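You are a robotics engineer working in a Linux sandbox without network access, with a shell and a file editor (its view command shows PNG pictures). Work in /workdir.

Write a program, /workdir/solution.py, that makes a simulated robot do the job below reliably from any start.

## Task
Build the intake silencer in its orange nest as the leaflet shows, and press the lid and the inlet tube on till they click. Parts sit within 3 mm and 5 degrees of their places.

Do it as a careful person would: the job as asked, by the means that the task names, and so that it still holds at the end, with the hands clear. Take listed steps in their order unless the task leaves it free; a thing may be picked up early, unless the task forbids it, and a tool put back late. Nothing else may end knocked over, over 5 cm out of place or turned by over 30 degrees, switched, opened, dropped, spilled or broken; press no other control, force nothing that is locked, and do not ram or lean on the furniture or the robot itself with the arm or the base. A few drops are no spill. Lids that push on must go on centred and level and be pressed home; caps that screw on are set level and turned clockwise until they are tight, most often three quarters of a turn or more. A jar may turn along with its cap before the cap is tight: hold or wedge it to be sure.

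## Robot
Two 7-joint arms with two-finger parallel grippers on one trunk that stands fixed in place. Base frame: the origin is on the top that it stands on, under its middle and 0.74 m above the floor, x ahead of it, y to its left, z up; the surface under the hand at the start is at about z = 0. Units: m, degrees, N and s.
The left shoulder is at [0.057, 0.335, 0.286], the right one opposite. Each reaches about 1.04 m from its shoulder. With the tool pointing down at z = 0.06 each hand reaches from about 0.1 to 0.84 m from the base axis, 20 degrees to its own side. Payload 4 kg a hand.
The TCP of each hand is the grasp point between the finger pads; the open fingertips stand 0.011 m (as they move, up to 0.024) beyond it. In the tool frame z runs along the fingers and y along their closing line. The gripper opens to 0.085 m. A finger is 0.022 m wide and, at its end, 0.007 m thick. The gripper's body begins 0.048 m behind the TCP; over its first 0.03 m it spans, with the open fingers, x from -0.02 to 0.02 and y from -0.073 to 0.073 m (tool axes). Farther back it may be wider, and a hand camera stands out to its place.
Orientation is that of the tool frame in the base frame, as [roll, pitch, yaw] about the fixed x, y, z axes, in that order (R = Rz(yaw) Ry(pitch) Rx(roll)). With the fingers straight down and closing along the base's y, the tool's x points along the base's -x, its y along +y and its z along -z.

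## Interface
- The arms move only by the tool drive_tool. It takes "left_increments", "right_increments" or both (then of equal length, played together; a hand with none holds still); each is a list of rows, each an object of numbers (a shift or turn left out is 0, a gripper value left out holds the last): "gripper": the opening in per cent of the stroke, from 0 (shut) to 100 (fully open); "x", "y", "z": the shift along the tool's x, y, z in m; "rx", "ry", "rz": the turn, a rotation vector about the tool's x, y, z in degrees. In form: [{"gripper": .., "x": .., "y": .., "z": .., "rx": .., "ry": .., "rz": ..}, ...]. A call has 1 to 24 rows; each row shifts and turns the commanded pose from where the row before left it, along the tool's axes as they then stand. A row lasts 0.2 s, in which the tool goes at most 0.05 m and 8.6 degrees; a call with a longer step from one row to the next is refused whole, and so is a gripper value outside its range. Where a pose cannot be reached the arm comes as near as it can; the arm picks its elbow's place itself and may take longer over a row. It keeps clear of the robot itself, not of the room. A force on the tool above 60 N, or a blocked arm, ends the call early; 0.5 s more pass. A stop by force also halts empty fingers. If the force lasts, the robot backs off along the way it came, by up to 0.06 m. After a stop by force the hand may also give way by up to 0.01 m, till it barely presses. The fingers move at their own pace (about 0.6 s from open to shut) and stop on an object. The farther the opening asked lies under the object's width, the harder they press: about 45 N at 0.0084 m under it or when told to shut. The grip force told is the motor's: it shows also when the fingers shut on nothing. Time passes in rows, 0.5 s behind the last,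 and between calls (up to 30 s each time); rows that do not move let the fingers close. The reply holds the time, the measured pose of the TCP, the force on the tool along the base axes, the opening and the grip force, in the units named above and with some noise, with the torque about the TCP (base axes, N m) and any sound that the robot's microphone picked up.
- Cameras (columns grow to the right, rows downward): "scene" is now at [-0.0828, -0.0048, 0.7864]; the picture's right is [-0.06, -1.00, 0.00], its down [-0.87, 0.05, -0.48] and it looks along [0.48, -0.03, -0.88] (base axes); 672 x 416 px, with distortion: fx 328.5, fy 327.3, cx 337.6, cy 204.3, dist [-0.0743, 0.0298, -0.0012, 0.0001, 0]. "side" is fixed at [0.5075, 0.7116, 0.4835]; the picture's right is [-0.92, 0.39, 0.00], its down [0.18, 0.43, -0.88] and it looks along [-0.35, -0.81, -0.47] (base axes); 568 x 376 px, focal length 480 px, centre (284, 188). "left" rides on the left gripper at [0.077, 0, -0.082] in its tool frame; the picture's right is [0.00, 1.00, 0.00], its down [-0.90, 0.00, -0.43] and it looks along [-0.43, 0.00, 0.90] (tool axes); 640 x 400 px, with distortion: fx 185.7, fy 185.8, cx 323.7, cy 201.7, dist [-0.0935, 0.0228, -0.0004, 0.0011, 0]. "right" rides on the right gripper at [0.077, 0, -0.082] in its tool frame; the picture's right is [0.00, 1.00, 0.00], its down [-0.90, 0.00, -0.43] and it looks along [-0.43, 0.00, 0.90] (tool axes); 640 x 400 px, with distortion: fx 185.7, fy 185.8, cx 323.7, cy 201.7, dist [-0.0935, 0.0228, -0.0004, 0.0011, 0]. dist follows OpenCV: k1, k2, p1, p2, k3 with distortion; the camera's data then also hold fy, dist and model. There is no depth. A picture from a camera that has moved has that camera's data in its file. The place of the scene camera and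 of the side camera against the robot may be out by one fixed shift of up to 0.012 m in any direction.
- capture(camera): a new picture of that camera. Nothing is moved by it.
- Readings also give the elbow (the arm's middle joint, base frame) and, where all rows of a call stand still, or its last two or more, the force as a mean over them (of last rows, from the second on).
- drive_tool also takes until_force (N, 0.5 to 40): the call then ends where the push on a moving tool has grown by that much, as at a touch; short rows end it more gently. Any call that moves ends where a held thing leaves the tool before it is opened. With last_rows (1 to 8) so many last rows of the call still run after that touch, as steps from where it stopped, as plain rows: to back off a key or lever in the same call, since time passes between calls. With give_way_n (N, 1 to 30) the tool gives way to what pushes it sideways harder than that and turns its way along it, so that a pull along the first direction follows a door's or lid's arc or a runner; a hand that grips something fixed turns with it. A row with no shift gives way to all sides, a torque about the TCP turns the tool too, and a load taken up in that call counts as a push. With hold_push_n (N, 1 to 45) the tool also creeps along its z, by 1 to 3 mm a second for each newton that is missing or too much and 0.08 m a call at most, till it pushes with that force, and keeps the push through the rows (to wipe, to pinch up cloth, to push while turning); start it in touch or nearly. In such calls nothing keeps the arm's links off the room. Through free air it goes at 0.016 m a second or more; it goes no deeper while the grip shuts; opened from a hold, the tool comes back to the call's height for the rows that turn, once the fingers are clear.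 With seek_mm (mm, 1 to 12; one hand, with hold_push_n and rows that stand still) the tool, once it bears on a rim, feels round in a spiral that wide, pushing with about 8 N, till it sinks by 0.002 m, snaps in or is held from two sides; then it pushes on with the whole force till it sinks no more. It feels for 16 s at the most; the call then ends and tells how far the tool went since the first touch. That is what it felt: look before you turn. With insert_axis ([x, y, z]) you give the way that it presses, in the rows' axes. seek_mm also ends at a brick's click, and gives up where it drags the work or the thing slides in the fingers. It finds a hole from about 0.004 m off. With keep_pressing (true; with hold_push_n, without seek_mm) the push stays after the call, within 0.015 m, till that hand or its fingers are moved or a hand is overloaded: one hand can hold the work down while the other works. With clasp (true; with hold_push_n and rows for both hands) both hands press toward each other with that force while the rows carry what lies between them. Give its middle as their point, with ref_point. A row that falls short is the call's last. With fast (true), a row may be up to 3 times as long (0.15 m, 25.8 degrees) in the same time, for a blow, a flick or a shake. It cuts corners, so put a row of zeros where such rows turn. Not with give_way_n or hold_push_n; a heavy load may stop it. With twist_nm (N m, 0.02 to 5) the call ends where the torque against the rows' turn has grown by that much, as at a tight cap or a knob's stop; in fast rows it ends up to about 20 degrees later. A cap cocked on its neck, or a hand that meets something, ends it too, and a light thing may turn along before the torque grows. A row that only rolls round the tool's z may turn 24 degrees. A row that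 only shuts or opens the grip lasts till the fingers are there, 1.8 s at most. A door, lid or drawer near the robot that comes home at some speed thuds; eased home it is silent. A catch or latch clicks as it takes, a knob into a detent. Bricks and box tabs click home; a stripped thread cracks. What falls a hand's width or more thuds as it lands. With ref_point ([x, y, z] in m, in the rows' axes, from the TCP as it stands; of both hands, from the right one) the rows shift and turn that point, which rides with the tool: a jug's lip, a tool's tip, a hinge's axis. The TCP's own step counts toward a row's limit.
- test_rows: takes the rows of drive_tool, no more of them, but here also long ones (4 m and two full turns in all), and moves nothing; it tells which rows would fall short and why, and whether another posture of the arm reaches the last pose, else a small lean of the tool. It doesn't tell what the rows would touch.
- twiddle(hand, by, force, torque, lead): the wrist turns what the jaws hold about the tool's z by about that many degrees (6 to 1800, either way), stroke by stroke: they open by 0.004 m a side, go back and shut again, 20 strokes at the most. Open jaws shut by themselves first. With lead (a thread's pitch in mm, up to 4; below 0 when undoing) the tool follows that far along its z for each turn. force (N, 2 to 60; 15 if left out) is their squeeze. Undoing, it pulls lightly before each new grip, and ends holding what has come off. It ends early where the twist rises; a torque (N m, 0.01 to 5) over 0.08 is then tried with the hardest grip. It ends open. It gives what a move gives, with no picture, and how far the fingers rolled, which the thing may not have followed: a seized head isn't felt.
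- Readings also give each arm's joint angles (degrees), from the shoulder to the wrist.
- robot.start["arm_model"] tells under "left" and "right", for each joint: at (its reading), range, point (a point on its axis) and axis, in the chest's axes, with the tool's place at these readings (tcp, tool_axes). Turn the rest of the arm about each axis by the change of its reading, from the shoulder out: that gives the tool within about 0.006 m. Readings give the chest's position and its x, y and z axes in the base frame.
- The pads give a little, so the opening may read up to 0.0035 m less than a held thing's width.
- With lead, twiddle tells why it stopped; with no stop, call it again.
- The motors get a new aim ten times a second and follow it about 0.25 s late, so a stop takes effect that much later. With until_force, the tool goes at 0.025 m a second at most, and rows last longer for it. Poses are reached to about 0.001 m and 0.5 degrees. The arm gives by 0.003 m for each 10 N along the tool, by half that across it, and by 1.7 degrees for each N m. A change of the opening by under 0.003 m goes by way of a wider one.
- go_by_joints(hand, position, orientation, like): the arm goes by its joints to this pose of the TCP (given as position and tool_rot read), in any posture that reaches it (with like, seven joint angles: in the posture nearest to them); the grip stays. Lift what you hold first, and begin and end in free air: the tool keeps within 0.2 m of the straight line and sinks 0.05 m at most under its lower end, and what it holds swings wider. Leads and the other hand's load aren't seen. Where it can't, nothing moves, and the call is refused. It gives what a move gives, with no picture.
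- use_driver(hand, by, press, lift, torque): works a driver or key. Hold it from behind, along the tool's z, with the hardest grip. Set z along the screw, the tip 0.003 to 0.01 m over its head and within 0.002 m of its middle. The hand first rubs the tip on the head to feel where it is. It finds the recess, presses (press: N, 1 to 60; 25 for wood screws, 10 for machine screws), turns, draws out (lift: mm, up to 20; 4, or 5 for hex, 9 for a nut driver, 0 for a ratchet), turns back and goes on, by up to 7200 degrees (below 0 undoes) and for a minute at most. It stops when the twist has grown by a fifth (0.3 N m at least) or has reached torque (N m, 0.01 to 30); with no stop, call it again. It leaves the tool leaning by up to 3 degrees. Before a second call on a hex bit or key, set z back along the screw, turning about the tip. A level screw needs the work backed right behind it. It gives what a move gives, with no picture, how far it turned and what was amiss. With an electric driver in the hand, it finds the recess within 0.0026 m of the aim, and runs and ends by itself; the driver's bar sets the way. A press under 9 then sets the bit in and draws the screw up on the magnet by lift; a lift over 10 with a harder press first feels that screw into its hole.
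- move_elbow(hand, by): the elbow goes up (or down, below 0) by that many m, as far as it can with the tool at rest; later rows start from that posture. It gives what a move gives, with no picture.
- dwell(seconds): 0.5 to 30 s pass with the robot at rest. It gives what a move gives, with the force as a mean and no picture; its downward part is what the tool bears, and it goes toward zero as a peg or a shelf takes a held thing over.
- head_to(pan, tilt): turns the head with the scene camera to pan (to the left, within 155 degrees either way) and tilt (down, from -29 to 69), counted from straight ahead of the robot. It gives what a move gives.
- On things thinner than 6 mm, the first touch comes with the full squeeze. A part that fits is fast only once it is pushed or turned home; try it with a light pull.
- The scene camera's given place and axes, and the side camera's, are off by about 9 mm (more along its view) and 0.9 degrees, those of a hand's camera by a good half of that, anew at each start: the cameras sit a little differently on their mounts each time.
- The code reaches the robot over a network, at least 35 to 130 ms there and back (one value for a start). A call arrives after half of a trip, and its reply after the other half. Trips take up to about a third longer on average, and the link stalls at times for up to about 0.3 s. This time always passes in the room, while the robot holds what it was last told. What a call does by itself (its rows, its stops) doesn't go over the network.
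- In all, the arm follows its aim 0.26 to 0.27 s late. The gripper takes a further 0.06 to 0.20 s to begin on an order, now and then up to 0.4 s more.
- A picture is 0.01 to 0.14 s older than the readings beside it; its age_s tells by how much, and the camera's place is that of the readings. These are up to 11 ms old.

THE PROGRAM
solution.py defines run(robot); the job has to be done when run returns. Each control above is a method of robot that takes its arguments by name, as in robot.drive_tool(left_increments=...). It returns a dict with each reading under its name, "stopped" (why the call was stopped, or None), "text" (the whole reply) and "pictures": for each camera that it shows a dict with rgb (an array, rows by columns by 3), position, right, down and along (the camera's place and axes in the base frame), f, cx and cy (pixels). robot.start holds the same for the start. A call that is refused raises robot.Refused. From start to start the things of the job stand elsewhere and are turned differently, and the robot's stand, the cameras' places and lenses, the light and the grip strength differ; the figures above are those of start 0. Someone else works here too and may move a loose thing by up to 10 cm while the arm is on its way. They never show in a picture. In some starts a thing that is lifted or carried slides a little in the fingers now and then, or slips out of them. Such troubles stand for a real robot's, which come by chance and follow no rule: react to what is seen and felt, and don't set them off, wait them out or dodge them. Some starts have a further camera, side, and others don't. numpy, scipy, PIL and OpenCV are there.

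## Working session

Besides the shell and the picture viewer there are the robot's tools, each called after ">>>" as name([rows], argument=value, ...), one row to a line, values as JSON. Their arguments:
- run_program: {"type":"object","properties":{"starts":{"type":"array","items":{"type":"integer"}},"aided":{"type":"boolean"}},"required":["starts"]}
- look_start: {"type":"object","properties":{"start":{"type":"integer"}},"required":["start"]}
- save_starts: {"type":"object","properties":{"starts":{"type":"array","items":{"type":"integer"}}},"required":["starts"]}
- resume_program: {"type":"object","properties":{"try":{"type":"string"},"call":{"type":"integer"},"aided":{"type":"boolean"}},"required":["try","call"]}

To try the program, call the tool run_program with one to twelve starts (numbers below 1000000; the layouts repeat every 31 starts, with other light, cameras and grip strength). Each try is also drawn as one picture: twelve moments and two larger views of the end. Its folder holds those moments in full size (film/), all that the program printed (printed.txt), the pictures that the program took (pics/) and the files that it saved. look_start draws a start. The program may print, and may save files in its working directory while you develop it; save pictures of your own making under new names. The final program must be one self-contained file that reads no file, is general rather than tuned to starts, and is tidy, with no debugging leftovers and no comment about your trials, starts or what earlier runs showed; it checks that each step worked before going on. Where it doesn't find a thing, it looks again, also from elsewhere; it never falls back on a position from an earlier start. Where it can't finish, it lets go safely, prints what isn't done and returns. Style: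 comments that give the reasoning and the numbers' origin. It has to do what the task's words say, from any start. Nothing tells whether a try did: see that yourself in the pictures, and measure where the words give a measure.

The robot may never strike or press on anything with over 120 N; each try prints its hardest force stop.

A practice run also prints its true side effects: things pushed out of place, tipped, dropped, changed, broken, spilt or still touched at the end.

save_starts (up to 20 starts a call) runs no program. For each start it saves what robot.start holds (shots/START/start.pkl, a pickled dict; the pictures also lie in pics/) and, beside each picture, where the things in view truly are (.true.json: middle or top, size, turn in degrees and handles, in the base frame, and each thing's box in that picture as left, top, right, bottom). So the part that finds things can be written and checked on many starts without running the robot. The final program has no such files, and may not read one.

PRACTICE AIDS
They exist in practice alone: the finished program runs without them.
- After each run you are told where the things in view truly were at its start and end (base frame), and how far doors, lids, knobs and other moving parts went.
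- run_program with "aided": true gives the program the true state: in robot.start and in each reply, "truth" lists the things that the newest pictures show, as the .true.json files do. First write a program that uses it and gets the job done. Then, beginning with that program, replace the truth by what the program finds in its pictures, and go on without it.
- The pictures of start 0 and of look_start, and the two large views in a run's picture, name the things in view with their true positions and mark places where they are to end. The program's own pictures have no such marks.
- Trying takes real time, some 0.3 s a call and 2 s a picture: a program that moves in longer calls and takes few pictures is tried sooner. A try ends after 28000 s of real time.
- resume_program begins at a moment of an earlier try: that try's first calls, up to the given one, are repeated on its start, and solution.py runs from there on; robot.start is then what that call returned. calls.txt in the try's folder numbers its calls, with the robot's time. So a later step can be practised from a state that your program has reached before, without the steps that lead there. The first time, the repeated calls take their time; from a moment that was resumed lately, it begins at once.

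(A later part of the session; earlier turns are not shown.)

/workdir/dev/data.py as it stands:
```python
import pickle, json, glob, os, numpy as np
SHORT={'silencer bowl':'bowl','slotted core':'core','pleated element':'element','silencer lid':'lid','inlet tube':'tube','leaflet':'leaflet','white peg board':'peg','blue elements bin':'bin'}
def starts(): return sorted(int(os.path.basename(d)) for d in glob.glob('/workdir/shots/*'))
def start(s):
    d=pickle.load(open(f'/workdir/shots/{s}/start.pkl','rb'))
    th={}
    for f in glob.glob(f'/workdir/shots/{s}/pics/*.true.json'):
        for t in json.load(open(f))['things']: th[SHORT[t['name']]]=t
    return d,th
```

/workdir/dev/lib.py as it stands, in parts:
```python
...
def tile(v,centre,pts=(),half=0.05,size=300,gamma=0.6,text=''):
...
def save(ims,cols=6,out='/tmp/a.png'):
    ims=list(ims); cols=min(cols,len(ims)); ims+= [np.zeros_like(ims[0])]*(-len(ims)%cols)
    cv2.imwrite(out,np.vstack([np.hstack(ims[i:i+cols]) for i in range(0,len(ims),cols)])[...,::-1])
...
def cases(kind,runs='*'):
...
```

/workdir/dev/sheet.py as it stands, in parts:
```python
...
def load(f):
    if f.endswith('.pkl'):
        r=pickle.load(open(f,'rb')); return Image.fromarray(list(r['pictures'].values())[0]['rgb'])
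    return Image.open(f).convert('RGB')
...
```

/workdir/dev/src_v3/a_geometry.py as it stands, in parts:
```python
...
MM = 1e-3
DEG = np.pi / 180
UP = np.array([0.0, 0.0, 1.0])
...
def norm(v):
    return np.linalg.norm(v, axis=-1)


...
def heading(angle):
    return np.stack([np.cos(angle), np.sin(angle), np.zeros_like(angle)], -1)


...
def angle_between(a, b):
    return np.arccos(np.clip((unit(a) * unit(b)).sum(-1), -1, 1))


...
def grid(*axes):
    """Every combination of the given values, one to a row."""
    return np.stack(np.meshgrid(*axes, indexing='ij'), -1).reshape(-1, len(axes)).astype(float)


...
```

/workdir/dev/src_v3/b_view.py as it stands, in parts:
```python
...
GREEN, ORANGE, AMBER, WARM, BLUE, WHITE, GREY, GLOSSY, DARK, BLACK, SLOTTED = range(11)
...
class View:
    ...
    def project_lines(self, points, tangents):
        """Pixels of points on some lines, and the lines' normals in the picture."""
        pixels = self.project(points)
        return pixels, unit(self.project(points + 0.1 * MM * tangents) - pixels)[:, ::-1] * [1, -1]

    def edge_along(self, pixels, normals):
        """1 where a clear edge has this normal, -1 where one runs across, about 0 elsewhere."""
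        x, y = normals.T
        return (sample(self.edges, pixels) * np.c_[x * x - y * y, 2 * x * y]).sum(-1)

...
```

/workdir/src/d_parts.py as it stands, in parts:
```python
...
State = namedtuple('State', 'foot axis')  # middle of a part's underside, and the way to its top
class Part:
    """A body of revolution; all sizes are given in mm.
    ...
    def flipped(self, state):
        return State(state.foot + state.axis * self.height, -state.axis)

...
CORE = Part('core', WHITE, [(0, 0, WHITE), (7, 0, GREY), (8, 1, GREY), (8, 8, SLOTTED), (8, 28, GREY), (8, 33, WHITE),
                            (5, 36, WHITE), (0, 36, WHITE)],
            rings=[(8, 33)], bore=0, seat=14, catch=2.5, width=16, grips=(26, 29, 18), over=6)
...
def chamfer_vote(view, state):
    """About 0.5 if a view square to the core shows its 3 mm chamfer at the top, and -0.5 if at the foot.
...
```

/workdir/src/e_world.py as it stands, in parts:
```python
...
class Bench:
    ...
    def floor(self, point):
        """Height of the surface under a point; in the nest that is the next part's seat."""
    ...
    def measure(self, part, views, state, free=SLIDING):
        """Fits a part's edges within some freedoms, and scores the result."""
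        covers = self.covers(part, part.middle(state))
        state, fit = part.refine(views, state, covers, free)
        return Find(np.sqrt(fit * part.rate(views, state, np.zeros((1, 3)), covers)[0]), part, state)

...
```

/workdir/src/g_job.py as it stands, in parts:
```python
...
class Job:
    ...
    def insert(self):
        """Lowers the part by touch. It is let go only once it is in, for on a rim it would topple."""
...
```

>>> run_program(starts=[77,78,80,89,91,90], aided=true)

```text
start 77: the program ran to its end; ended at 317 s after 165 calls; force stops 0; side effects: none; picture: runs/019_start77/film.png
truly, at the start (base frame, m): silencer bowl middle [0.368, 0.307, 0.013], turned -21.0 degrees; slotted core middle [0.41, 0.114, 0.018], turned -29.0 degrees; pleated element middle [0.273, 0.25, 0.016], turned -90.0 degrees; silencer lid middle [0.191, -0.123, 0.019], turned 176.0 degrees; inlet tube middle [0.108, 0.156, 0.023], turned 60.0 degrees; blue elements bin middle [0.58, 0.72, 0.045], turned -88.0 degrees; white peg board middle [0.32, -0.09, 0.009], turned -90.0 degrees; leaflet middle [0.579, 0.186, 0.133], turned -91.0 degrees
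truly, at the end (base frame, m): silencer bowl middle [0.271, 0.1, 0.023], turned -23.0 degrees; slotted core middle [0.271, 0.101, 0.032], turned 5.0 degrees; pleated element middle [0.273, 0.25, 0.016], turned -90.0 degrees; silencer lid middle [0.191, -0.123, 0.019], turned 176.0 degrees; inlet tube middle [0.108, 0.156, 0.023], turned 60.0 degrees; leaflet middle [0.579, 0.186, 0.133], turned -91.0 degrees; white peg board middle [0.32, -0.09, 0.009], turned -90.0 degrees
0.3, 0.0] s0.84
#163 confirm free core at [271.0, 100.0, 33.0] tilt 0 err [0.3, -0.6, 0.8] t0 off home [1.0, 0.0, 0.8] s0.85
#163 confirm flat bowl at [271.0, 100.0, 22.0] tilt 0 err [-0.1, 0.1, -0.8] t0 off home [0.6, -0.3, 0.0] s0.57
the core is seated
FINAL core 0 [0.271, 0.101, 0.032]
stopped: Stuck('test ends here')
not done: element, lid, tube
END calls 165 pictures 37 cpu 116 sim [316.7]
                                                                                                                                                                                                                                                                                                                                                                                                                                                                                                                                                                                                                                                                                                                                                                                                                                                                                                                                                                                                                                                                                                                                                                                                                                                                                                                                                                                                                                                                                                                                                                               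                                                                                                                                                                                                                                                                                                                                                                                                                                                                                                                                                                                                     .

start 78: the program ran to its end; ended at 410 s after 202 calls; force stops 0; side effects: none; picture: runs/019_start78/film.png
truly, at the start (base frame, m): silencer bowl middle [0.244, 0.231, 0.013], turned -118.0 degrees; slotted core middle [0.197, 0.119, 0.018], turned 166.0 degrees; pleated element middle [0.361, 0.17, 0.016], turned -44.0 degrees; silencer lid middle [0.101, 0.106, 0.019], turned 145.0 degrees; inlet tube middle [0.332, -0.037, 0.023], turned 18.0 degrees; leaflet middle [0.572, 0.104, 0.133], turned -85.0 degrees; white peg board middle [0.32, -0.14, 0.009], turned -90.0 degrees; blue elements bin middle [0.58, 0.67, 0.045], turned -88.0 degrees
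truly, at the end (base frame, m): silencer bowl middle [0.27, 0.05, 0.023], turned -118.0 degrees; slotted core middle [0.27, 0.05, 0.03], turned 100.0 degrees; pleated element middle [0.361, 0.17, 0.016], turned -44.0 degrees; silencer lid middle [0.101, 0.106, 0.019], turned 145.0 degrees; inlet tube middle [0.332, -0.037, 0.023], turned 18.0 degrees; white peg board middle [0.32, -0.14, 0.009], turned -90.0 degrees; leaflet middle [0.572, 0.104, 0.133], turned -85.0 degrees
-0.5, 0.0] s0.74
#200 confirm free core at [270.0, 50.0, 34.0] tilt 2 err [0.0, 0.5, 4.1] t178 off home [-0.0, 0.2, 2.1] s0.86
#200 confirm flat bowl at [270.0, 51.0, 22.0] tilt 0 err [-0.1, 0.6, -0.8] t0 off home [-0.2, 0.3, 0.0] s0.55
the core is seated
FINAL core 178 [0.27, 0.05, 0.03]
stopped: Stuck('test ends here')
not done: element, lid, tube
END calls 202 pictures 42 cpu 173 sim [410.1]
                                                                                                                                                                                                                                                                                                                                                                                                                                                                                                                                                                                                                                                                                                                                                                                                                                                                                                                                                                                                                                                                                                                                                                                                                                                                                                                                                                                                                                                                                                                                                                               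                                                                                                                                                                                                                                                                                                                                                                                                                                                                                                                                                                                                     .

start 80: the program ran to its end; ended at 707 s after 321 calls; force stops 0; side effects: none; picture: runs/019_start80/film.png
truly, at the start (base frame, m): silencer bowl middle [0.181, 0.124, 0.013], turned 117.0 degrees; slotted core middle [0.325, 0.144, 0.018], turned -1.0 degrees; pleated element middle [0.478, 0.168, 0.016], turned 124.0 degrees; silencer lid middle [0.451, 0.085, 0.019], turned -75.0 degrees; inlet tube middle [0.488, 0.005, 0.023], turned 55.0 degrees; leaflet middle [0.64, 0.064, 0.133], turned -95.0 degrees; white peg board middle [0.37, -0.14, 0.009], turned -90.0 degrees; blue elements bin middle [0.63, 0.67, 0.045], turned -88.0 degrees
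truly, at the end (base frame, m): silencer bowl middle [0.321, 0.05, 0.023], turned 117.0 degrees; slotted core middle [0.323, 0.042, 0.03], turned -76.0 degrees; pleated element middle [0.478, 0.168, 0.016], turned 124.0 degrees; silencer lid middle [0.451, 0.085, 0.019], turned -75.0 degrees; inlet tube middle [0.488, 0.005, 0.023], turned 55.0 degrees; white peg board middle [0.37, -0.14, 0.009], turned -90.0 degrees
he right arm
#278 identify bowl [43.0, 210.0, 20.0] | 
#285 identify bowl [0.0, 50.0, 20.0] | 
#294 identify bowl [43.0, -110.0, 20.0] | 
#303 identify bowl [160.0, -227.0, 20.0] | 
#312 identify bowl [320.0, -270.0, 20.0] | 
#319 identify bowl [480.0, -227.0, 20.0] | 
stopped: Stuck('the bowl was not found')
not done: bowl, core, element, lid, tube
END calls 321 pictures 77 cpu 411 sim [707.1]
                                                                                                                                                                                                                                                                                                                                                                                                                                                                                                                                                                                                                                                                                                                                                                                                                                                                                                                                                                                                                                                                                                                                                                                                                                                                                                                                                                                                                                                                                                                                                                                                                                         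                                                                                                                                                                                                                                                                                                                                                                                                                                                                                                                                           .

start 89: the program ran to its end; ended at 564 s after 225 calls; force stops 0; side effects: none; picture: runs/019_start89/film.png
truly, at the start (base frame, m): silencer bowl middle [0.319, 0.378, 0.013], turned -129.0 degrees; slotted core middle [0.386, -0.06, 0.018], turned 177.0 degrees; pleated element middle [0.238, 0.145, 0.016], turned -162.0 degrees; silencer lid middle [0.45, 0.077, 0.019], turned 31.0 degrees; inlet tube middle [0.458, -0.082, 0.023], turned -16.0 degrees; white peg board middle [0.37, -0.14, 0.009], turned -90.0 degrees; leaflet middle [0.611, 0.09, 0.133], turned -90.0 degrees
truly, at the end (base frame, m): silencer bowl middle [0.319, 0.05, 0.023], turned -129.0 degrees; slotted core middle [0.319, 0.05, 0.032], turned 58.0 degrees; pleated element middle [0.238, 0.145, 0.016], turned -162.0 degrees; silencer lid middle [0.45, 0.077, 0.019], turned 31.0 degrees; inlet tube middle [0.458, -0.082, 0.023], turned -16.0 degrees; white peg board middle [0.37, -0.14, 0.009], turned -90.0 degrees
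.1, 0.0] s0.81
#223 confirm free core at [319.0, 50.0, 33.0] tilt 0 err [-0.1, -0.4, 1.4] t0 off home [-1.0, -0.2, 1.4] s0.85
#223 confirm flat bowl at [319.0, 50.0, 22.0] tilt 0 err [0.4, -0.3, -0.8] t0 off home [-0.5, -0.1, 0.0] s0.56
the core is seated
FINAL core 0 [0.319, 0.05, 0.032]
stopped: Stuck('test ends here')
not done: element, lid, tube
END calls 225 pictures 50 cpu 303 sim [564.3]
                                                                                                                                                                                                                                                                                                                                                                                                                                                                                                                                                                                                                                                                                                                                                                                                                                                                                                                                                                                                                                                                                                                                                                                                                                                                                                                                                                                                                                                                                                                                                                                                                                                                                                                                                                                                                                                                                                                                                                                                                                                                                  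                                                                                                  .

start 91: the program ran to its end; ended at 562 s after 253 calls; force stops 0; side effects: none; picture: runs/019_start91/film.png
truly, at the start (base frame, m): silencer bowl middle [0.303, 0.333, 0.013], turned -54.0 degrees; slotted core middle [0.164, -0.11, 0.018], turned -112.0 degrees; pleated element middle [0.109, 0.075, 0.016], turned 164.0 degrees; silencer lid middle [0.141, -0.003, 0.019], turned -113.0 degrees; inlet tube middle [0.264, -0.004, 0.023], turned -177.0 degrees; leaflet middle [0.552, 0.08, 0.133], turned -80.0 degrees; white peg board middle [0.32, -0.09, 0.009], turned -90.0 degrees; blue elements bin middle [0.58, 0.72, 0.045], turned -88.0 degrees
truly, at the end (base frame, m): silencer bowl middle [0.27, 0.101, 0.023], turned -55.0 degrees; slotted core middle [0.27, 0.101, 0.03], turned -54.0 degrees; pleated element middle [0.109, 0.075, 0.016], turned 164.0 degrees; silencer lid middle [0.1, -0.067, 0.019], turned -109.0 degrees; inlet tube middle [0.264, -0.004, 0.023], turned -177.0 degrees; leaflet middle [0.552, 0.08, 0.133], turned -80.0 degrees; white peg board middle [0.32, -0.09, 0.009], turned -90.0 degrees
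0.3, 0.0] s0.79
#251 confirm free core at [270.0, 101.0, 33.0] tilt 2 err [0.1, 0.2, 3.4] t179 off home [0.0, 1.0, 1.4] s0.83
#251 confirm flat bowl at [270.0, 101.0, 22.0] tilt 0 err [0.3, -0.1, -0.8] t0 off home [0.2, 0.7, 0.0] s0.56
the core is seated
FINAL core 179 [0.27, 0.101, 0.03]
stopped: Stuck('test ends here')
not done: element, lid, tube
END calls 253 pictures 56 cpu 243 sim [561.8]
                                                                                                                                                                                                                                                                                                                                                                                                                                                                                                                                                                                                                                                                                                                                                                                                                                                                                                                                                                                                                                                                                                                                                                                                                                                                                                                                                                                                                                                                                                                                                                                                                                                                                                                                                                                                                                                                                                                                                                                                                                                                                  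                                                                                                  .

start 90: the program ran to its end; ended at 628 s after 303 calls; force stops 0; side effects: none; picture: runs/019_start90/film.png
truly, at the start (base frame, m): silencer bowl middle [0.054, -0.12, 0.013], turned 64.0 degrees; slotted core middle [0.406, -0.003, 0.018], turned 58.0 degrees; pleated element middle [0.219, 0.062, 0.016], turned 45.0 degrees; silencer lid middle [0.33, -0.432, 0.019], turned -179.0 degrees; inlet tube middle [0.1, -0.216, 0.023], turned 147.0 degrees; leaflet middle [0.562, 0.006, 0.133], turned -96.0 degrees; white peg board middle [0.32, -0.29, 0.009], turned -90.0 degrees
truly, at the end (base frame, m): silencer bowl middle [0.271, -0.1, 0.023], turned 60.0 degrees; slotted core middle [0.271, -0.099, 0.032], turned -81.0 degrees; pleated element middle [0.219, 0.062, 0.016], turned 45.0 degrees; silencer lid middle [0.33, -0.432, 0.019], turned -179.0 degrees; inlet tube middle [0.1, -0.216, 0.023], turned 147.0 degrees; white peg board middle [0.32, -0.29, 0.009], turned -90.0 degrees; blue elements bin middle [0.58, 0.52, 0.045], turned -88.0 degrees
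, 0.0] s0.78
#301 confirm free core at [271.0, -100.0, 32.0] tilt 1 err [-0.5, -0.7, 0.4] t0 off home [1.4, 0.3, 0.4] s0.77
#301 confirm flat bowl at [270.0, -100.0, 22.0] tilt 0 err [-1.2, 0.2, -0.8] t0 off home [0.7, 0.2, 0.0] s0.56
the core is seated
FINAL core 0 [0.271, -0.099, 0.032]
stopped: Stuck('test ends here')
not done: element, lid, tube
END calls 303 pictures 65 cpu 223 sim [627.9]
                                                                                                                                                                                                                                                                                                                                                                                                                                                                                                                                                                                                                                                                                                                                                                                                                                                                                                                                                                                                                                                                                                                                                                                                                                                                                                                                                                                                                                                                                                                                                                                                                                                                                                                                                                                                                                                                                                                                                                                                                                                                                  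                                                                                                  .
```

```bash
cd /workdir; for s in 78 91 80; do echo == $s; sed -n '/DROPPED/,$p' runs/019_start$s/printed.txt | grep -v '^ *#.*until_force\|^ *\.$' | cut -c1-190 | head -42; done
```

```text
== 78
#79 DROPPED core off 17.6 now [4.0, -4.0, 27.0] tilt 90
trouble: forced drop
#87 identify core [287.0, 58.0, 15.0] | tube at [333.0, -37.0, 23.0] tilt 0 err [1.1, 0.2, 0.0] t0 s0.71; core at [274.0, 47.0, 29.0] tilt 74 err [-0.2, 1.3, 2.5] t90 s0.59
#89 PICK right bowl at [270.0, 50.0, 22.0] tilt 0 err [0.1, 0.2, -0.8] t0 yaw/lean [-75.0, -30.0] POUR 20.0
   #95 t193.9 [229.0, 185.2, 67.4] excess 65.3 F [-0.9, 2.4, 14.2] gap 56.2 
#100 grip bowl gap 56.2 slide 0.0 true [0.4, -0.1, 0.4] 0
#117 confirm flat bowl at [269.0, 50.0, 22.0] tilt 0 err [0.5, 0.0, -0.8] t0 off home [-0.6, -0.2, 0.0] s0.71
#117 confirm free bowl at [270.0, 50.0, 23.0] tilt 2 err [0.5, 0.1, -0.5] t0 off home [-0.5, -0.1, 0.3] s0.73
the bowl is seated
#124 identify core [229.0, 184.0, 8.0] | element at [361.0, 171.0, 15.0] tilt 0 err [0.0, 0.9, -0.8] t0 s0.80; core at [231.0, 177.0, 18.0] tilt 0 err [0.7, 0.4, 0.0] t0 s0.79
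#125 PICK right core at [231.0, 177.0, 18.0] tilt 0 err [0.7, 0.4, 0.0] t0 yaw/lean [-75.0, 0.0] seat 20.0
#127 hover s0.81 [0.1, 0.1, 0.0]
#137 DROPPED core off 14.1 now [-7.0, 3.0, 30.0] tilt 41
trouble: forced drop
#145 identify core [282.0, 40.0, 15.0] | tube at [333.0, -37.0, 23.0] tilt 0 err [0.8, 0.1, 0.0] t0 s0.75; core at [263.0, 53.0, 31.0] tilt 41 err [0.4, -0.0, 0.7] t41 s0.72
#147 PICK right bowl at [270.0, 50.0, 22.0] tilt 0 err [0.1, 1.2, -0.8] t0 yaw/lean [-150.0, -30.0] POUR 20.0
#158 grip bowl gap 56.0 slide 0.0 true [-0.7, -0.2, 0.4] 0
#167 confirm flat bowl at [270.0, 50.0, 22.0] tilt 0 err [0.5, 0.1, -0.8] t0 off home [-0.5, -0.1, 0.0] s0.72
#167 confirm free bowl at [269.0, 50.0, 22.0] tilt 1 err [0.5, -0.0, -1.2] t0 off home [-0.6, -0.2, -0.5] s0.73
the bowl is seated
#174 identify core [213.0, 240.0, 8.0] | 
#177 head core at [316.0, 166.0, 18.0] tilt 180 err [-1.9, 1.2, 0.0] t180 s0.84; tube at [332.0, -34.0, 23.0] tilt 0 err [0.1, 3.2, 0.0] t0 s0.81; lid at [104.0, 104.0, 18.0] tilt 0 err [3.1
#183 identify core [316.0, 166.0, 18.0] | element at [361.0, 170.0, 15.0] tilt 0 err [-0.1, 0.2, -0.8] t0 s0.78; core at [319.0, 166.0, 21.0] tilt 1 err [0.6, 0.7, 2.6] t180 s0.77; lid at [2
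#184 PICK right core at [319.0, 166.0, 21.0] tilt 1 err [0.6, 0.7, 2.6] t180 yaw/lean [-135.0, 0.0] seat 20.0
#186 hover s0.65 [-0.2, -0.1, 0.0]
#191 grip core gap 16.0 slide 0.0 true [-0.0, 0.0, -2.5] 179
#200 confirm flat core at [270.0, 50.0, 32.0] tilt 0 err [0.1, -0.3, 2.0] t178 off home [0.0, -0.5, 0.0] s0.74
#200 confirm free core at [270.0, 50.0, 34.0] tilt 2 err [0.0, 0.5, 4.1] t178 off home [-0.0, 0.2, 2.1] s0.86
#200 confirm flat bowl at [270.0, 51.0, 22.0] tilt 0 err [-0.1, 0.6, -0.8] t0 off home [-0.2, 0.3, 0.0] s0.55
the core is seated
FINAL core 178 [0.27, 0.05, 0.03]
stopped: Stuck('test ends here')
not done: element, lid, tube
END calls 202 pictures 42 cpu 173 sim [410.1]
== 91
#97 DROPPED core off 12.5 now [-5.0, 2.0, 31.0] tilt 53
trouble: forced drop
#105 identify core [256.0, 101.0, 15.0] | tube at [263.0, -3.0, 23.0] tilt 0 err [-1.0, 0.6, 0.0] t0 s0.81; core at [264.0, 102.0, 31.0] tilt 53 err [-0.3, -0.2, 0.3] t53 s0.74
#107 PICK left bowl at [269.0, 100.0, 22.0] tilt 0 err [-0.8, -0.6, -0.8] t0 yaw/lean [-195.0, -30.0] POUR 20.0
   #112 t229.9 [360.2, 198.6, 162.3] excess 140.5 F [0.2, 0.0, -1.2] gap 55.7  heard: thud
   #113 t233.7 [273.8, 241.8, 66.9] excess 64.2 F [-0.7, 2.5, 13.0] gap 55.7 
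#118 grip bowl gap 55.7 slide 0.0 true [0.3, 0.1, 0.6] 0
#127 confirm flat bowl at [269.0, 101.0, 22.0] tilt 0 err [-0.1, 0.6, -0.8] t0 off home [-0.3, 0.2, 0.0] s0.79
#127 confirm free bowl at [269.0, 101.0, 22.0] tilt 1 err [-0.2, 0.7, -1.4] t0 off home [-0.4, 0.3, -0.6] s0.80
the bowl is seated
#134 identify core [274.0, 241.0, 8.0] | core at [314.0, 142.0, 18.0] tilt 90 err [-105.1, 129.3, 10.0] t90 s0.33
#137 head tube at [263.0, -6.0, 23.0] tilt 0 err [-0.8, -1.6, 0.0] t0 s0.80; element at [109.0, 74.0, 15.0] tilt 0 err [0.2, -0.6, -0.8] t0 s0.75; core at [419.0, 10.0, 8.0] tilt 90 err [0.2
#144 identify core [419.0, 10.0, 8.0] | core at [418.0, 14.0, 8.0] tilt 90 err [-1.0, 0.5, 0.0] t90 s0.73
#147 identify core [419.0, 10.0, 8.0] | core at [418.0, 14.0, 8.0] tilt 90 err [-0.9, 0.6, 0.0] t90 s0.70
#147 ends kept
#148 PICK left core at [418.0, 14.0, 8.0] tilt 90 err [-0.9, 0.6, 0.0] t90 yaw/lean [39.0, 0.0] REST 20.0
#150 hover s0.95 [-0.3, -0.2, 0.0]
#167 identify core [381.0, 36.0, 8.0] | core at [381.0, 36.0, 8.0] tilt 90 err [-0.1, 0.4, 0.0] t90 s0.74; tube at [264.0, -4.0, 23.0] tilt 0 err [0.0, 0.2, 0.0] t0 s0.62
#170 identify core [381.0, 36.0, 8.0] | core at [381.0, 36.0, 8.0] tilt 90 err [-0.1, 0.3, 0.0] t90 s0.68; tube at [264.0, -4.0, 23.0] tilt 0 err [0.0, 0.2, 0.0] t0 s0.62; lid at [281.0, 96.
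#173 ends kept
#174 PICK right core at [381.0, 36.0, 8.0] tilt 90 err [-0.1, 0.3, 0.0] t90 yaw/lean [-224.0, 45.0] seat 20.0
#177 hover s0.63 [-0.6, -0.0, 0.0]
#188 DROPPED core off 19.7 now [-8.0, -2.0, 30.0] tilt 41
trouble: forced drop
#196 identify core [291.0, 109.0, 15.0] | tube at [265.0, -4.0, 23.0] tilt 0 err [0.5, 0.1, 0.0] t0 s0.68; core at [263.0, 98.0, 30.0] tilt 38 err [0.5, -0.3, -0.3] t41 s0.60
#198 PICK right bowl at [270.0, 100.0, 22.0] tilt 0 err [0.1, 0.2, -0.8] t0 yaw/lean [-135.0, -30.0] POUR 20.0
   #204 t468.5 [301.0, 238.0, 68.1] excess 67.3 F [-3.2, -3.5, 17.9] gap 55.9 
#209 grip bowl gap 55.9 slide 0.0 true [-0.7, -0.2, 0.2] 0
#218 confirm flat bowl at [270.0, 101.0, 22.0] tilt 0 err [0.1, -0.1, -0.8] t0 off home [0.0, 0.7, 0.0] s0.77
#218 confirm free bowl at [270.0, 101.0, 22.0] tilt 1 err [0.1, -0.2, -1.3] t0 off home [0.0, 0.6, -0.5] s0.77
the bowl is seated
#225 identify core [301.0, 237.0, 8.0] | core at [286.0, 117.0, 18.0] tilt 90 err [-79.7, -20.3, 0.0] t180 s0.40
#228 head tube at [262.0, -6.0, 23.0] tilt 0 err [-1.9, -1.8, 0.0] t0 s0.80; element at [108.0, 74.0, 15.0] tilt 0 err [-0.9, -0.8, -0.8] t0 s0.75; core at [366.0, 136.0, 18.0] tilt 180 err 
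#234 identify core [366.0, 136.0, 18.0] | core at [366.0, 138.0, 19.0] tilt 0 err [0.3, 0.5, 1.2] t180 s0.77
#235 PICK right core at [366.0, 138.0, 19.0] tilt 0 err [0.3, 0.5, 1.2] t180 yaw/lean [-120.0, 0.0] seat 20.0
#237 hover s0.80 [-0.4, -0.4, 0.0]
#242 grip core gap 16.6 slide 0.0 true [0.1, -0.4, -0.4] 178
#251 confirm flat core at [270.0, 100.0, 32.0] tilt 0 err [-0.2, -0.5, 2.0] t179 off home [-0.3, 0.3, 0.0] s0.79
#251 confirm free core at [270.0, 101.0, 33.0] tilt 2 err [0.1, 0.2, 3.4] t179 off home [0.0, 1.0, 1.4] s0.83
#251 confirm flat bowl at [270.0, 101.0, 22.0] tilt 0 err [0.3, -0.1, -0.8] t0 off home [0.2, 0.7, 0.0] s0.56
the core is seated
FINAL core 179 [0.27, 0.101, 0.03]
== 80
#97 DROPPED core off 16.2 now [-1.0, -5.0, 32.0] tilt 61
trouble: forced drop
#105 identify core [306.0, 42.0, 15.0] | core at [318.0, 46.0, 34.0] tilt 62 err [-0.7, 1.5, 1.6] t61 s0.58
#107 PICK right bowl at [320.0, 50.0, 22.0] tilt 0 err [0.3, 0.4, -0.8] t0 yaw/lean [-45.0, -30.0] POUR 20.0
   #112 t216.7 [315.0, 68.7, 101.4] excess 59.4 F [0.0, -0.1, 0.2] gap 0.0  the held thing left the tool
trouble: stopped in row 9 (right hand): the held thing left the tool
#120 identify bowl [315.0, 69.0, 15.0] | core at [325.0, 37.0, 28.0] tilt 0 err [1.7, -5.1, -2.0] t40 s0.55; bowl at [333.0, 64.0, 38.0] tilt 90 err [12.0, 13.5, 15.0] t0 s0.36
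#123 head lid at [450.0, 86.0, 18.0] tilt 0 err [-0.7, 1.4, -0.8] t0 s0.83; tube at [490.0, 4.0, 23.0] tilt 0 err [2.3, -0.6, 0.0] t0 s0.80; element at [476.0, 168.0, 15.0] tilt 0 err [-1.7,
#130 identify bowl [304.0, 44.0, 38.0] | core at [325.0, 37.0, 28.0] tilt 0 err [2.1, -5.3, -2.0] t40 s0.47; bowl at [331.0, 60.0, 38.0] tilt 90 err [10.5, 10.2, 15.0] t0 s0.28
trouble: no way for the right arm
trouble: no way for the left arm
trouble: no way for the left arm
#149 identify bowl [726.0, -198.0, 12.0] | 
#153 head lid at [440.0, 86.0, 18.0] tilt 0 err [-10.7, 1.4, -0.8] t0 s0.82; tube at [478.0, 6.0, 23.0] tilt 0 err [-9.7, 1.4, 0.0] t0 s0.79; element at [466.0, 168.0, 15.0] tilt 0 err [-11.
#160 identify bowl [424.0, 84.0, 28.0] | lid at [450.0, 85.0, 18.0] tilt 0 err [-0.9, 0.5, -0.8] t0 s0.82; element at [477.0, 168.0, 15.0] tilt 0 err [-0.6, -0.0, -0.8] t0 s0.81; tube at [48
#166 identify bowl [330.0, 50.0, 38.0] | lid at [450.0, 86.0, 18.0] tilt 0 err [-1.0, 0.9, -0.8] t0 s0.87; bowl at [322.0, 49.0, 22.0] tilt 0 err [1.2, -1.0, -0.8] t0 s0.47
#173 identify bowl [304.0, 52.0, 38.0] | core at [325.0, 34.0, 28.0] tilt 0 err [2.0, -8.3, -2.0] t40 s0.52
#179 identify bowl [746.0, 336.0, 28.0] | 
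#183 head lid at [458.0, 78.0, 18.0] tilt 0 err [6.6, -7.2, -0.8] t0 s0.84; tube at [500.0, -2.0, 23.0] tilt 0 err [11.6, -7.2, 0.0] t0 s0.80; element at [484.0, 160.0, 15.0] tilt 0 err [5.6
#185 head tube at [492.0, 6.0, 23.0] tilt 0 err [3.6, 0.8, 0.0] t0 s0.80; lid at [454.0, 88.0, 18.0] tilt 0 err [2.6, 2.8, -0.8] t0 s0.80; element at [480.0, 170.0, 15.0] tilt 0 err [1.6, 1.
#187 head lid at [452.0, 84.0, 18.0] tilt 0 err [0.6, -1.2, -0.8] t0 s0.82; tube at [492.0, 4.0, 23.0] tilt 0 err [3.6, -1.2, 0.0] t0 s0.79; element at [478.0, 168.0, 15.0] tilt 0 err [-0.4,
trouble: no way for the left arm
trouble: no way for the right arm
#198 identify bowl [368.0, -141.0, 25.0] | 
#205 identify bowl [480.0, 50.0, 20.0] | tube at [489.0, 6.0, 23.0] tilt 0 err [0.7, 0.9, 0.0] t0 s0.78; element at [477.0, 168.0, 15.0] tilt 0 err [-1.3, 0.2, -0.8] t0 s0.76; lid at [450.0,
#212 identify bowl [400.0, 189.0, 20.0] | element at [479.0, 168.0, 15.0] tilt 0 err [0.5, 0.5, -0.8] t0 s0.82; lid at [451.0, 86.0, 18.0] tilt 0 err [0.5, 1.4, -0.8] t0 s0.81
#219 identify bowl [240.0, 189.0, 20.0] | core at [269.0, 75.0, 28.0] tilt 0 err [-53.7, 32.7, -2.0] t40 s0.41
#227 identify bowl [160.0, 50.0, 20.0] | 
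#234 identify bowl [240.0, -88.0, 20.0] | 
#241 identify bowl [400.0, -88.0, 20.0] | tube at [488.0, 6.0, 23.0] tilt 0 err [-0.4, 1.0, 0.0] t0 s0.75
#250 identify bowl [480.0, 327.0, 20.0] | 
#257 identify bowl [320.0, 370.0, 20.0] | 
#266 identify bowl [160.0, 327.0, 20.0] | 
trouble: no way for the right arm
#278 identify bowl [43.0, 210.0, 20.0] | 
#285 identify bowl [0.0, 50.0, 20.0] | 
#294 identify bowl [43.0, -110.0, 20.0] | 
#303 identify bowl [160.0, -227.0, 20.0] | 
#312 identify bowl [320.0, -270.0, 20.0] | 
#319 identify bowl [480.0, -227.0, 20.0] | 
stopped: Stuck('the bowl was not found')
not done: bowl, core, element, lid, tube
```

```bash
cd /workdir; export OMP_NUM_THREADS=1; cat > /tmp/t.py <<'EOF'
import sys; sys.path.insert(0,'/workdir/dev')
from lib import *
ims=[]
for run,ns in (('019_start78',(124,183)),('019_start91',(234,))):
  for c,b,vs in cases('close',run):
    if c['n'] in ns:
        t=c['truth']['core']
        for v in vs:
            st=State(np.array(t['centre'])-UP*.018,UP)
            ims.append(tile(v,np.array(t['centre']),half=.03,text=f"{c['tag']} t{t['tilt']} sl{angle_between(v.position-t['centre'],UP)/DEG:.0f} v{chamfer_vote(v,st):.2f}"))
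  for c,b,vs in cases('confirm',run):
    if c['part']=='core':
        t=c['truth']['core']
        for v in vs[:1]:
            st=State(np.array(t['centre'])-UP*.018,UP)
            ims.append(tile(v,np.array(t['centre']),half=.03,text=f"{c['tag']} t{t['tilt']} v{chamfer_vote(v,st):.2f}"))
save(ims,4)
EOF
timeout 500 python3 /tmp/t.py
```

```text
(no output)
```

View /tmp/a.png

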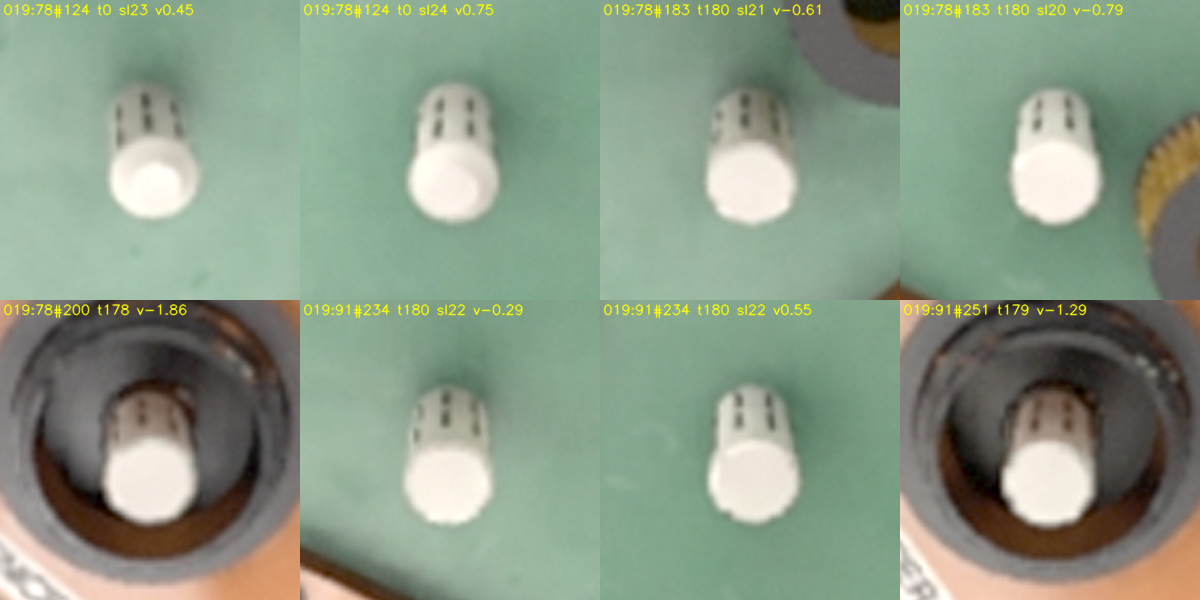

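```bash
cd /workdir; export OMP_NUM_THREADS=1; cat > /tmp/t.py <<'EOF'
import sys; sys.path.insert(0,'/workdir/dev')
from lib import *
C2=Part('core', WHITE, [(0, 0, WHITE), (7, 0, GREY), (8, 1, GREY), (8, 8, SLOTTED), (8, 28, GREY), (8, 33, WHITE),(5, 36, WHITE), (0, 36, WHITE)],
            rings=[(5, 36)], bore=0, seat=14, catch=2.5, width=16, grips=(26, 29, 18), over=6)
out=heading(np.linspace(0,2*np.pi,24,endpoint=False))
def ring(v,st):
    best=[]
    for r,z in ((5,36),):
        px,n=v.project_lines(st.foot+r*MM*out+z*MM*UP,np.cross(UP,out))
        sh=grid(*[np.arange(-1,1.1,.5)]*2)[:,None]
        best.append(v.edge_along(px+sh,n).mean(1).max())
    return best[0]
rows=[]
for run in ('019_*','01[5-7]_*'):
 for kind in ('close','confirm'):
  for c,b,vs in cases(kind,run):
    t=c['truth'].get('core')
    if not t or 20<t['tilt']<160: continue
    p=np.array(t['centre'])
    if kind=='close' and (norm(p-c['centre'])>.04 or c['wanted']!='core'): continue
    if kind=='confirm' and c['part']!='core': continue
    st=State(np.r_[p[:2],b.floor(p)],UP)
    a=b.measure(CORE,vs,st); d=b.measure(CORE,vs,CORE.flipped(st))
    rows.append((kind,t['tilt']>90,round(a.score-d.score,2),round(float(np.mean([ring(v,a.state) for v in vs])),2),round(float(np.mean([chamfer_vote(v,a.state) for v in vs])),2),c['tag']))
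for kind in ('close','confirm'):
  up=np.array([r[2:5] for r in rows if not r[1] and r[0]==kind]); print(kind,len(up)); print(np.percentile(up,[0,5,25,50,100],axis=0).T)
for r in rows:
    if r[1]: print(r)
EOF
timeout 560 python3 /tmp/t.py
```

```text
close 47
[[-0.19  -0.018  0.04   0.09   0.23 ]
 [-0.04   0.399  0.64   0.67   0.75 ]
 [-1.16  -0.444  0.03   0.28   1.15 ]]
confirm 24
[[-0.1    -0.0885 -0.06    0.      0.11  ]
 [ 0.56    0.583   0.675   0.695   0.78  ]
 [-1.65   -1.5165 -1.325  -0.875  -0.22  ]]
('close', True, np.float64(-0.1), 0.4, -0.78, '019:78#183')
('close', True, np.float64(-0.02), 0.37, 0.06, '019:91#234')
('confirm', True, np.float64(-0.03), 0.46, -1.74, '019:78#200')
('confirm', True, np.float64(-0.03), 0.45, -1.4, '019:91#251')
('confirm', True, np.float64(-0.02), 0.46, -1.25, '017:76#127')
```

```bash
cd /workdir; export OMP_NUM_THREADS=1; cat > /tmp/t.py <<'EOF'
import pickle,numpy as np
for s,n in ((78,95),(91,113),(91,204)):
    L=pickle.load(open(f'runs/019_start{s}/log.pkl','rb')); nm,a,r=L[n]; h='left' if 'left_increments' in a else 'right'
    F,T=np.array(r[h+'_force']),np.array(r[h+'_ft_torque']); print(r[h+'_position'],r[h+'_tool_rot'],F,T,'lever',np.cross(F,T)/(F@F),r[h+'_elbow'],r[h+'_joint angles'])
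EOF
python3 /tmp/t.py; grep -h 'POUR\|F \[' runs/019_start{77,89,90}/printed.txt | grep -v until_force | cut -c1-160; grep -c . runs/019_start*/printed.txt
```

```text
[0.229, 0.1852, 0.0674] [158.2, -88.1, 112.1] [-0.9  2.4 14.2] [-1.44 -0.22 -0.01] lever [ 0.01488881 -0.09825177  0.01754959] [0.4732, -0.2476, 0.2387] [12.0, 97.2, -41.6, 126.4, 52.9, -66.1, 56.8]
[0.2738, 0.2418, 0.0669] [-170.5, -87.8, 95.5] [-0.7  2.5 13. ] [-1.26 -0.14 -0.02] lever [ 0.0100717  -0.09328554  0.01848185] [0.1338, -0.0824, 0.3031] [80.7, 87.1, 45.7, 90.5, -3.5, 94.2, -134.3]
[0.301, 0.238, 0.0681] [168.0, -88.5, 72.1] [-3.2 -3.5 17.9] [-1.9   0.86 -0.24] lever [-0.04244386 -0.10142316 -0.02741907] [0.1225, 0.0773, 0.3735] [82.0, 78.2, 9.6, 120.8, -20.0, -103.1, -14.9]
#113 PICK left bowl at [270.0, 100.0, 22.0] tilt 0 err [1.3, 0.3, -0.8] t0 yaw/lean [150.0, -30.0] POUR 20.0
   #118 t231.8 [363.4, 115.8, 161.7] excess 148.4 F [-0.5, 0.0, -0.2] gap 55.7  heard: thud
#91 PICK left bowl at [320.0, 50.0, 22.0] tilt 0 err [-0.1, 0.8, -0.8] t0 yaw/lean [60.0, -30.0] POUR 20.0
   #96 t212.8 [367.0, 224.9, 102.4] excess 102.2 F [-0.1, -0.3, 0.4] gap 56.0  heard: thud
   #76 t143.7 [371.0, -29.5, 103.8] excess 44.0 F [-1.7, -1.3, -0.6] gap 0.1  the held thing left the tool
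#113 PICK left bowl at [269.0, -100.0, 22.0] tilt 0 err [-0.9, 1.0, -0.8] t0 yaw/lean [45.0, -30.0] POUR 20.0
   #187 t364.0 [169.7, -120.6, 147.1] excess 108.2 F [0.0, -0.7, -0.6] gap 0.2  the held thing left the tool
   #232 t504.5 [136.7, -167.0, 31.2]  F [0.0, 2.0, 5.4] gap 15.5 
   #268 t573.0 [365.3, 25.1, 87.3] excess 52.9 F [-0.5, -0.1, 0.2] gap 0.1  the held thing left the tool
runs/019_start77/printed.txt:47
runs/019_start78/printed.txt:57
runs/019_start80/printed.txt:66
runs/019_start89/printed.txt:63
runs/019_start90/printed.txt:90
runs/019_start91/printed.txt:69
```

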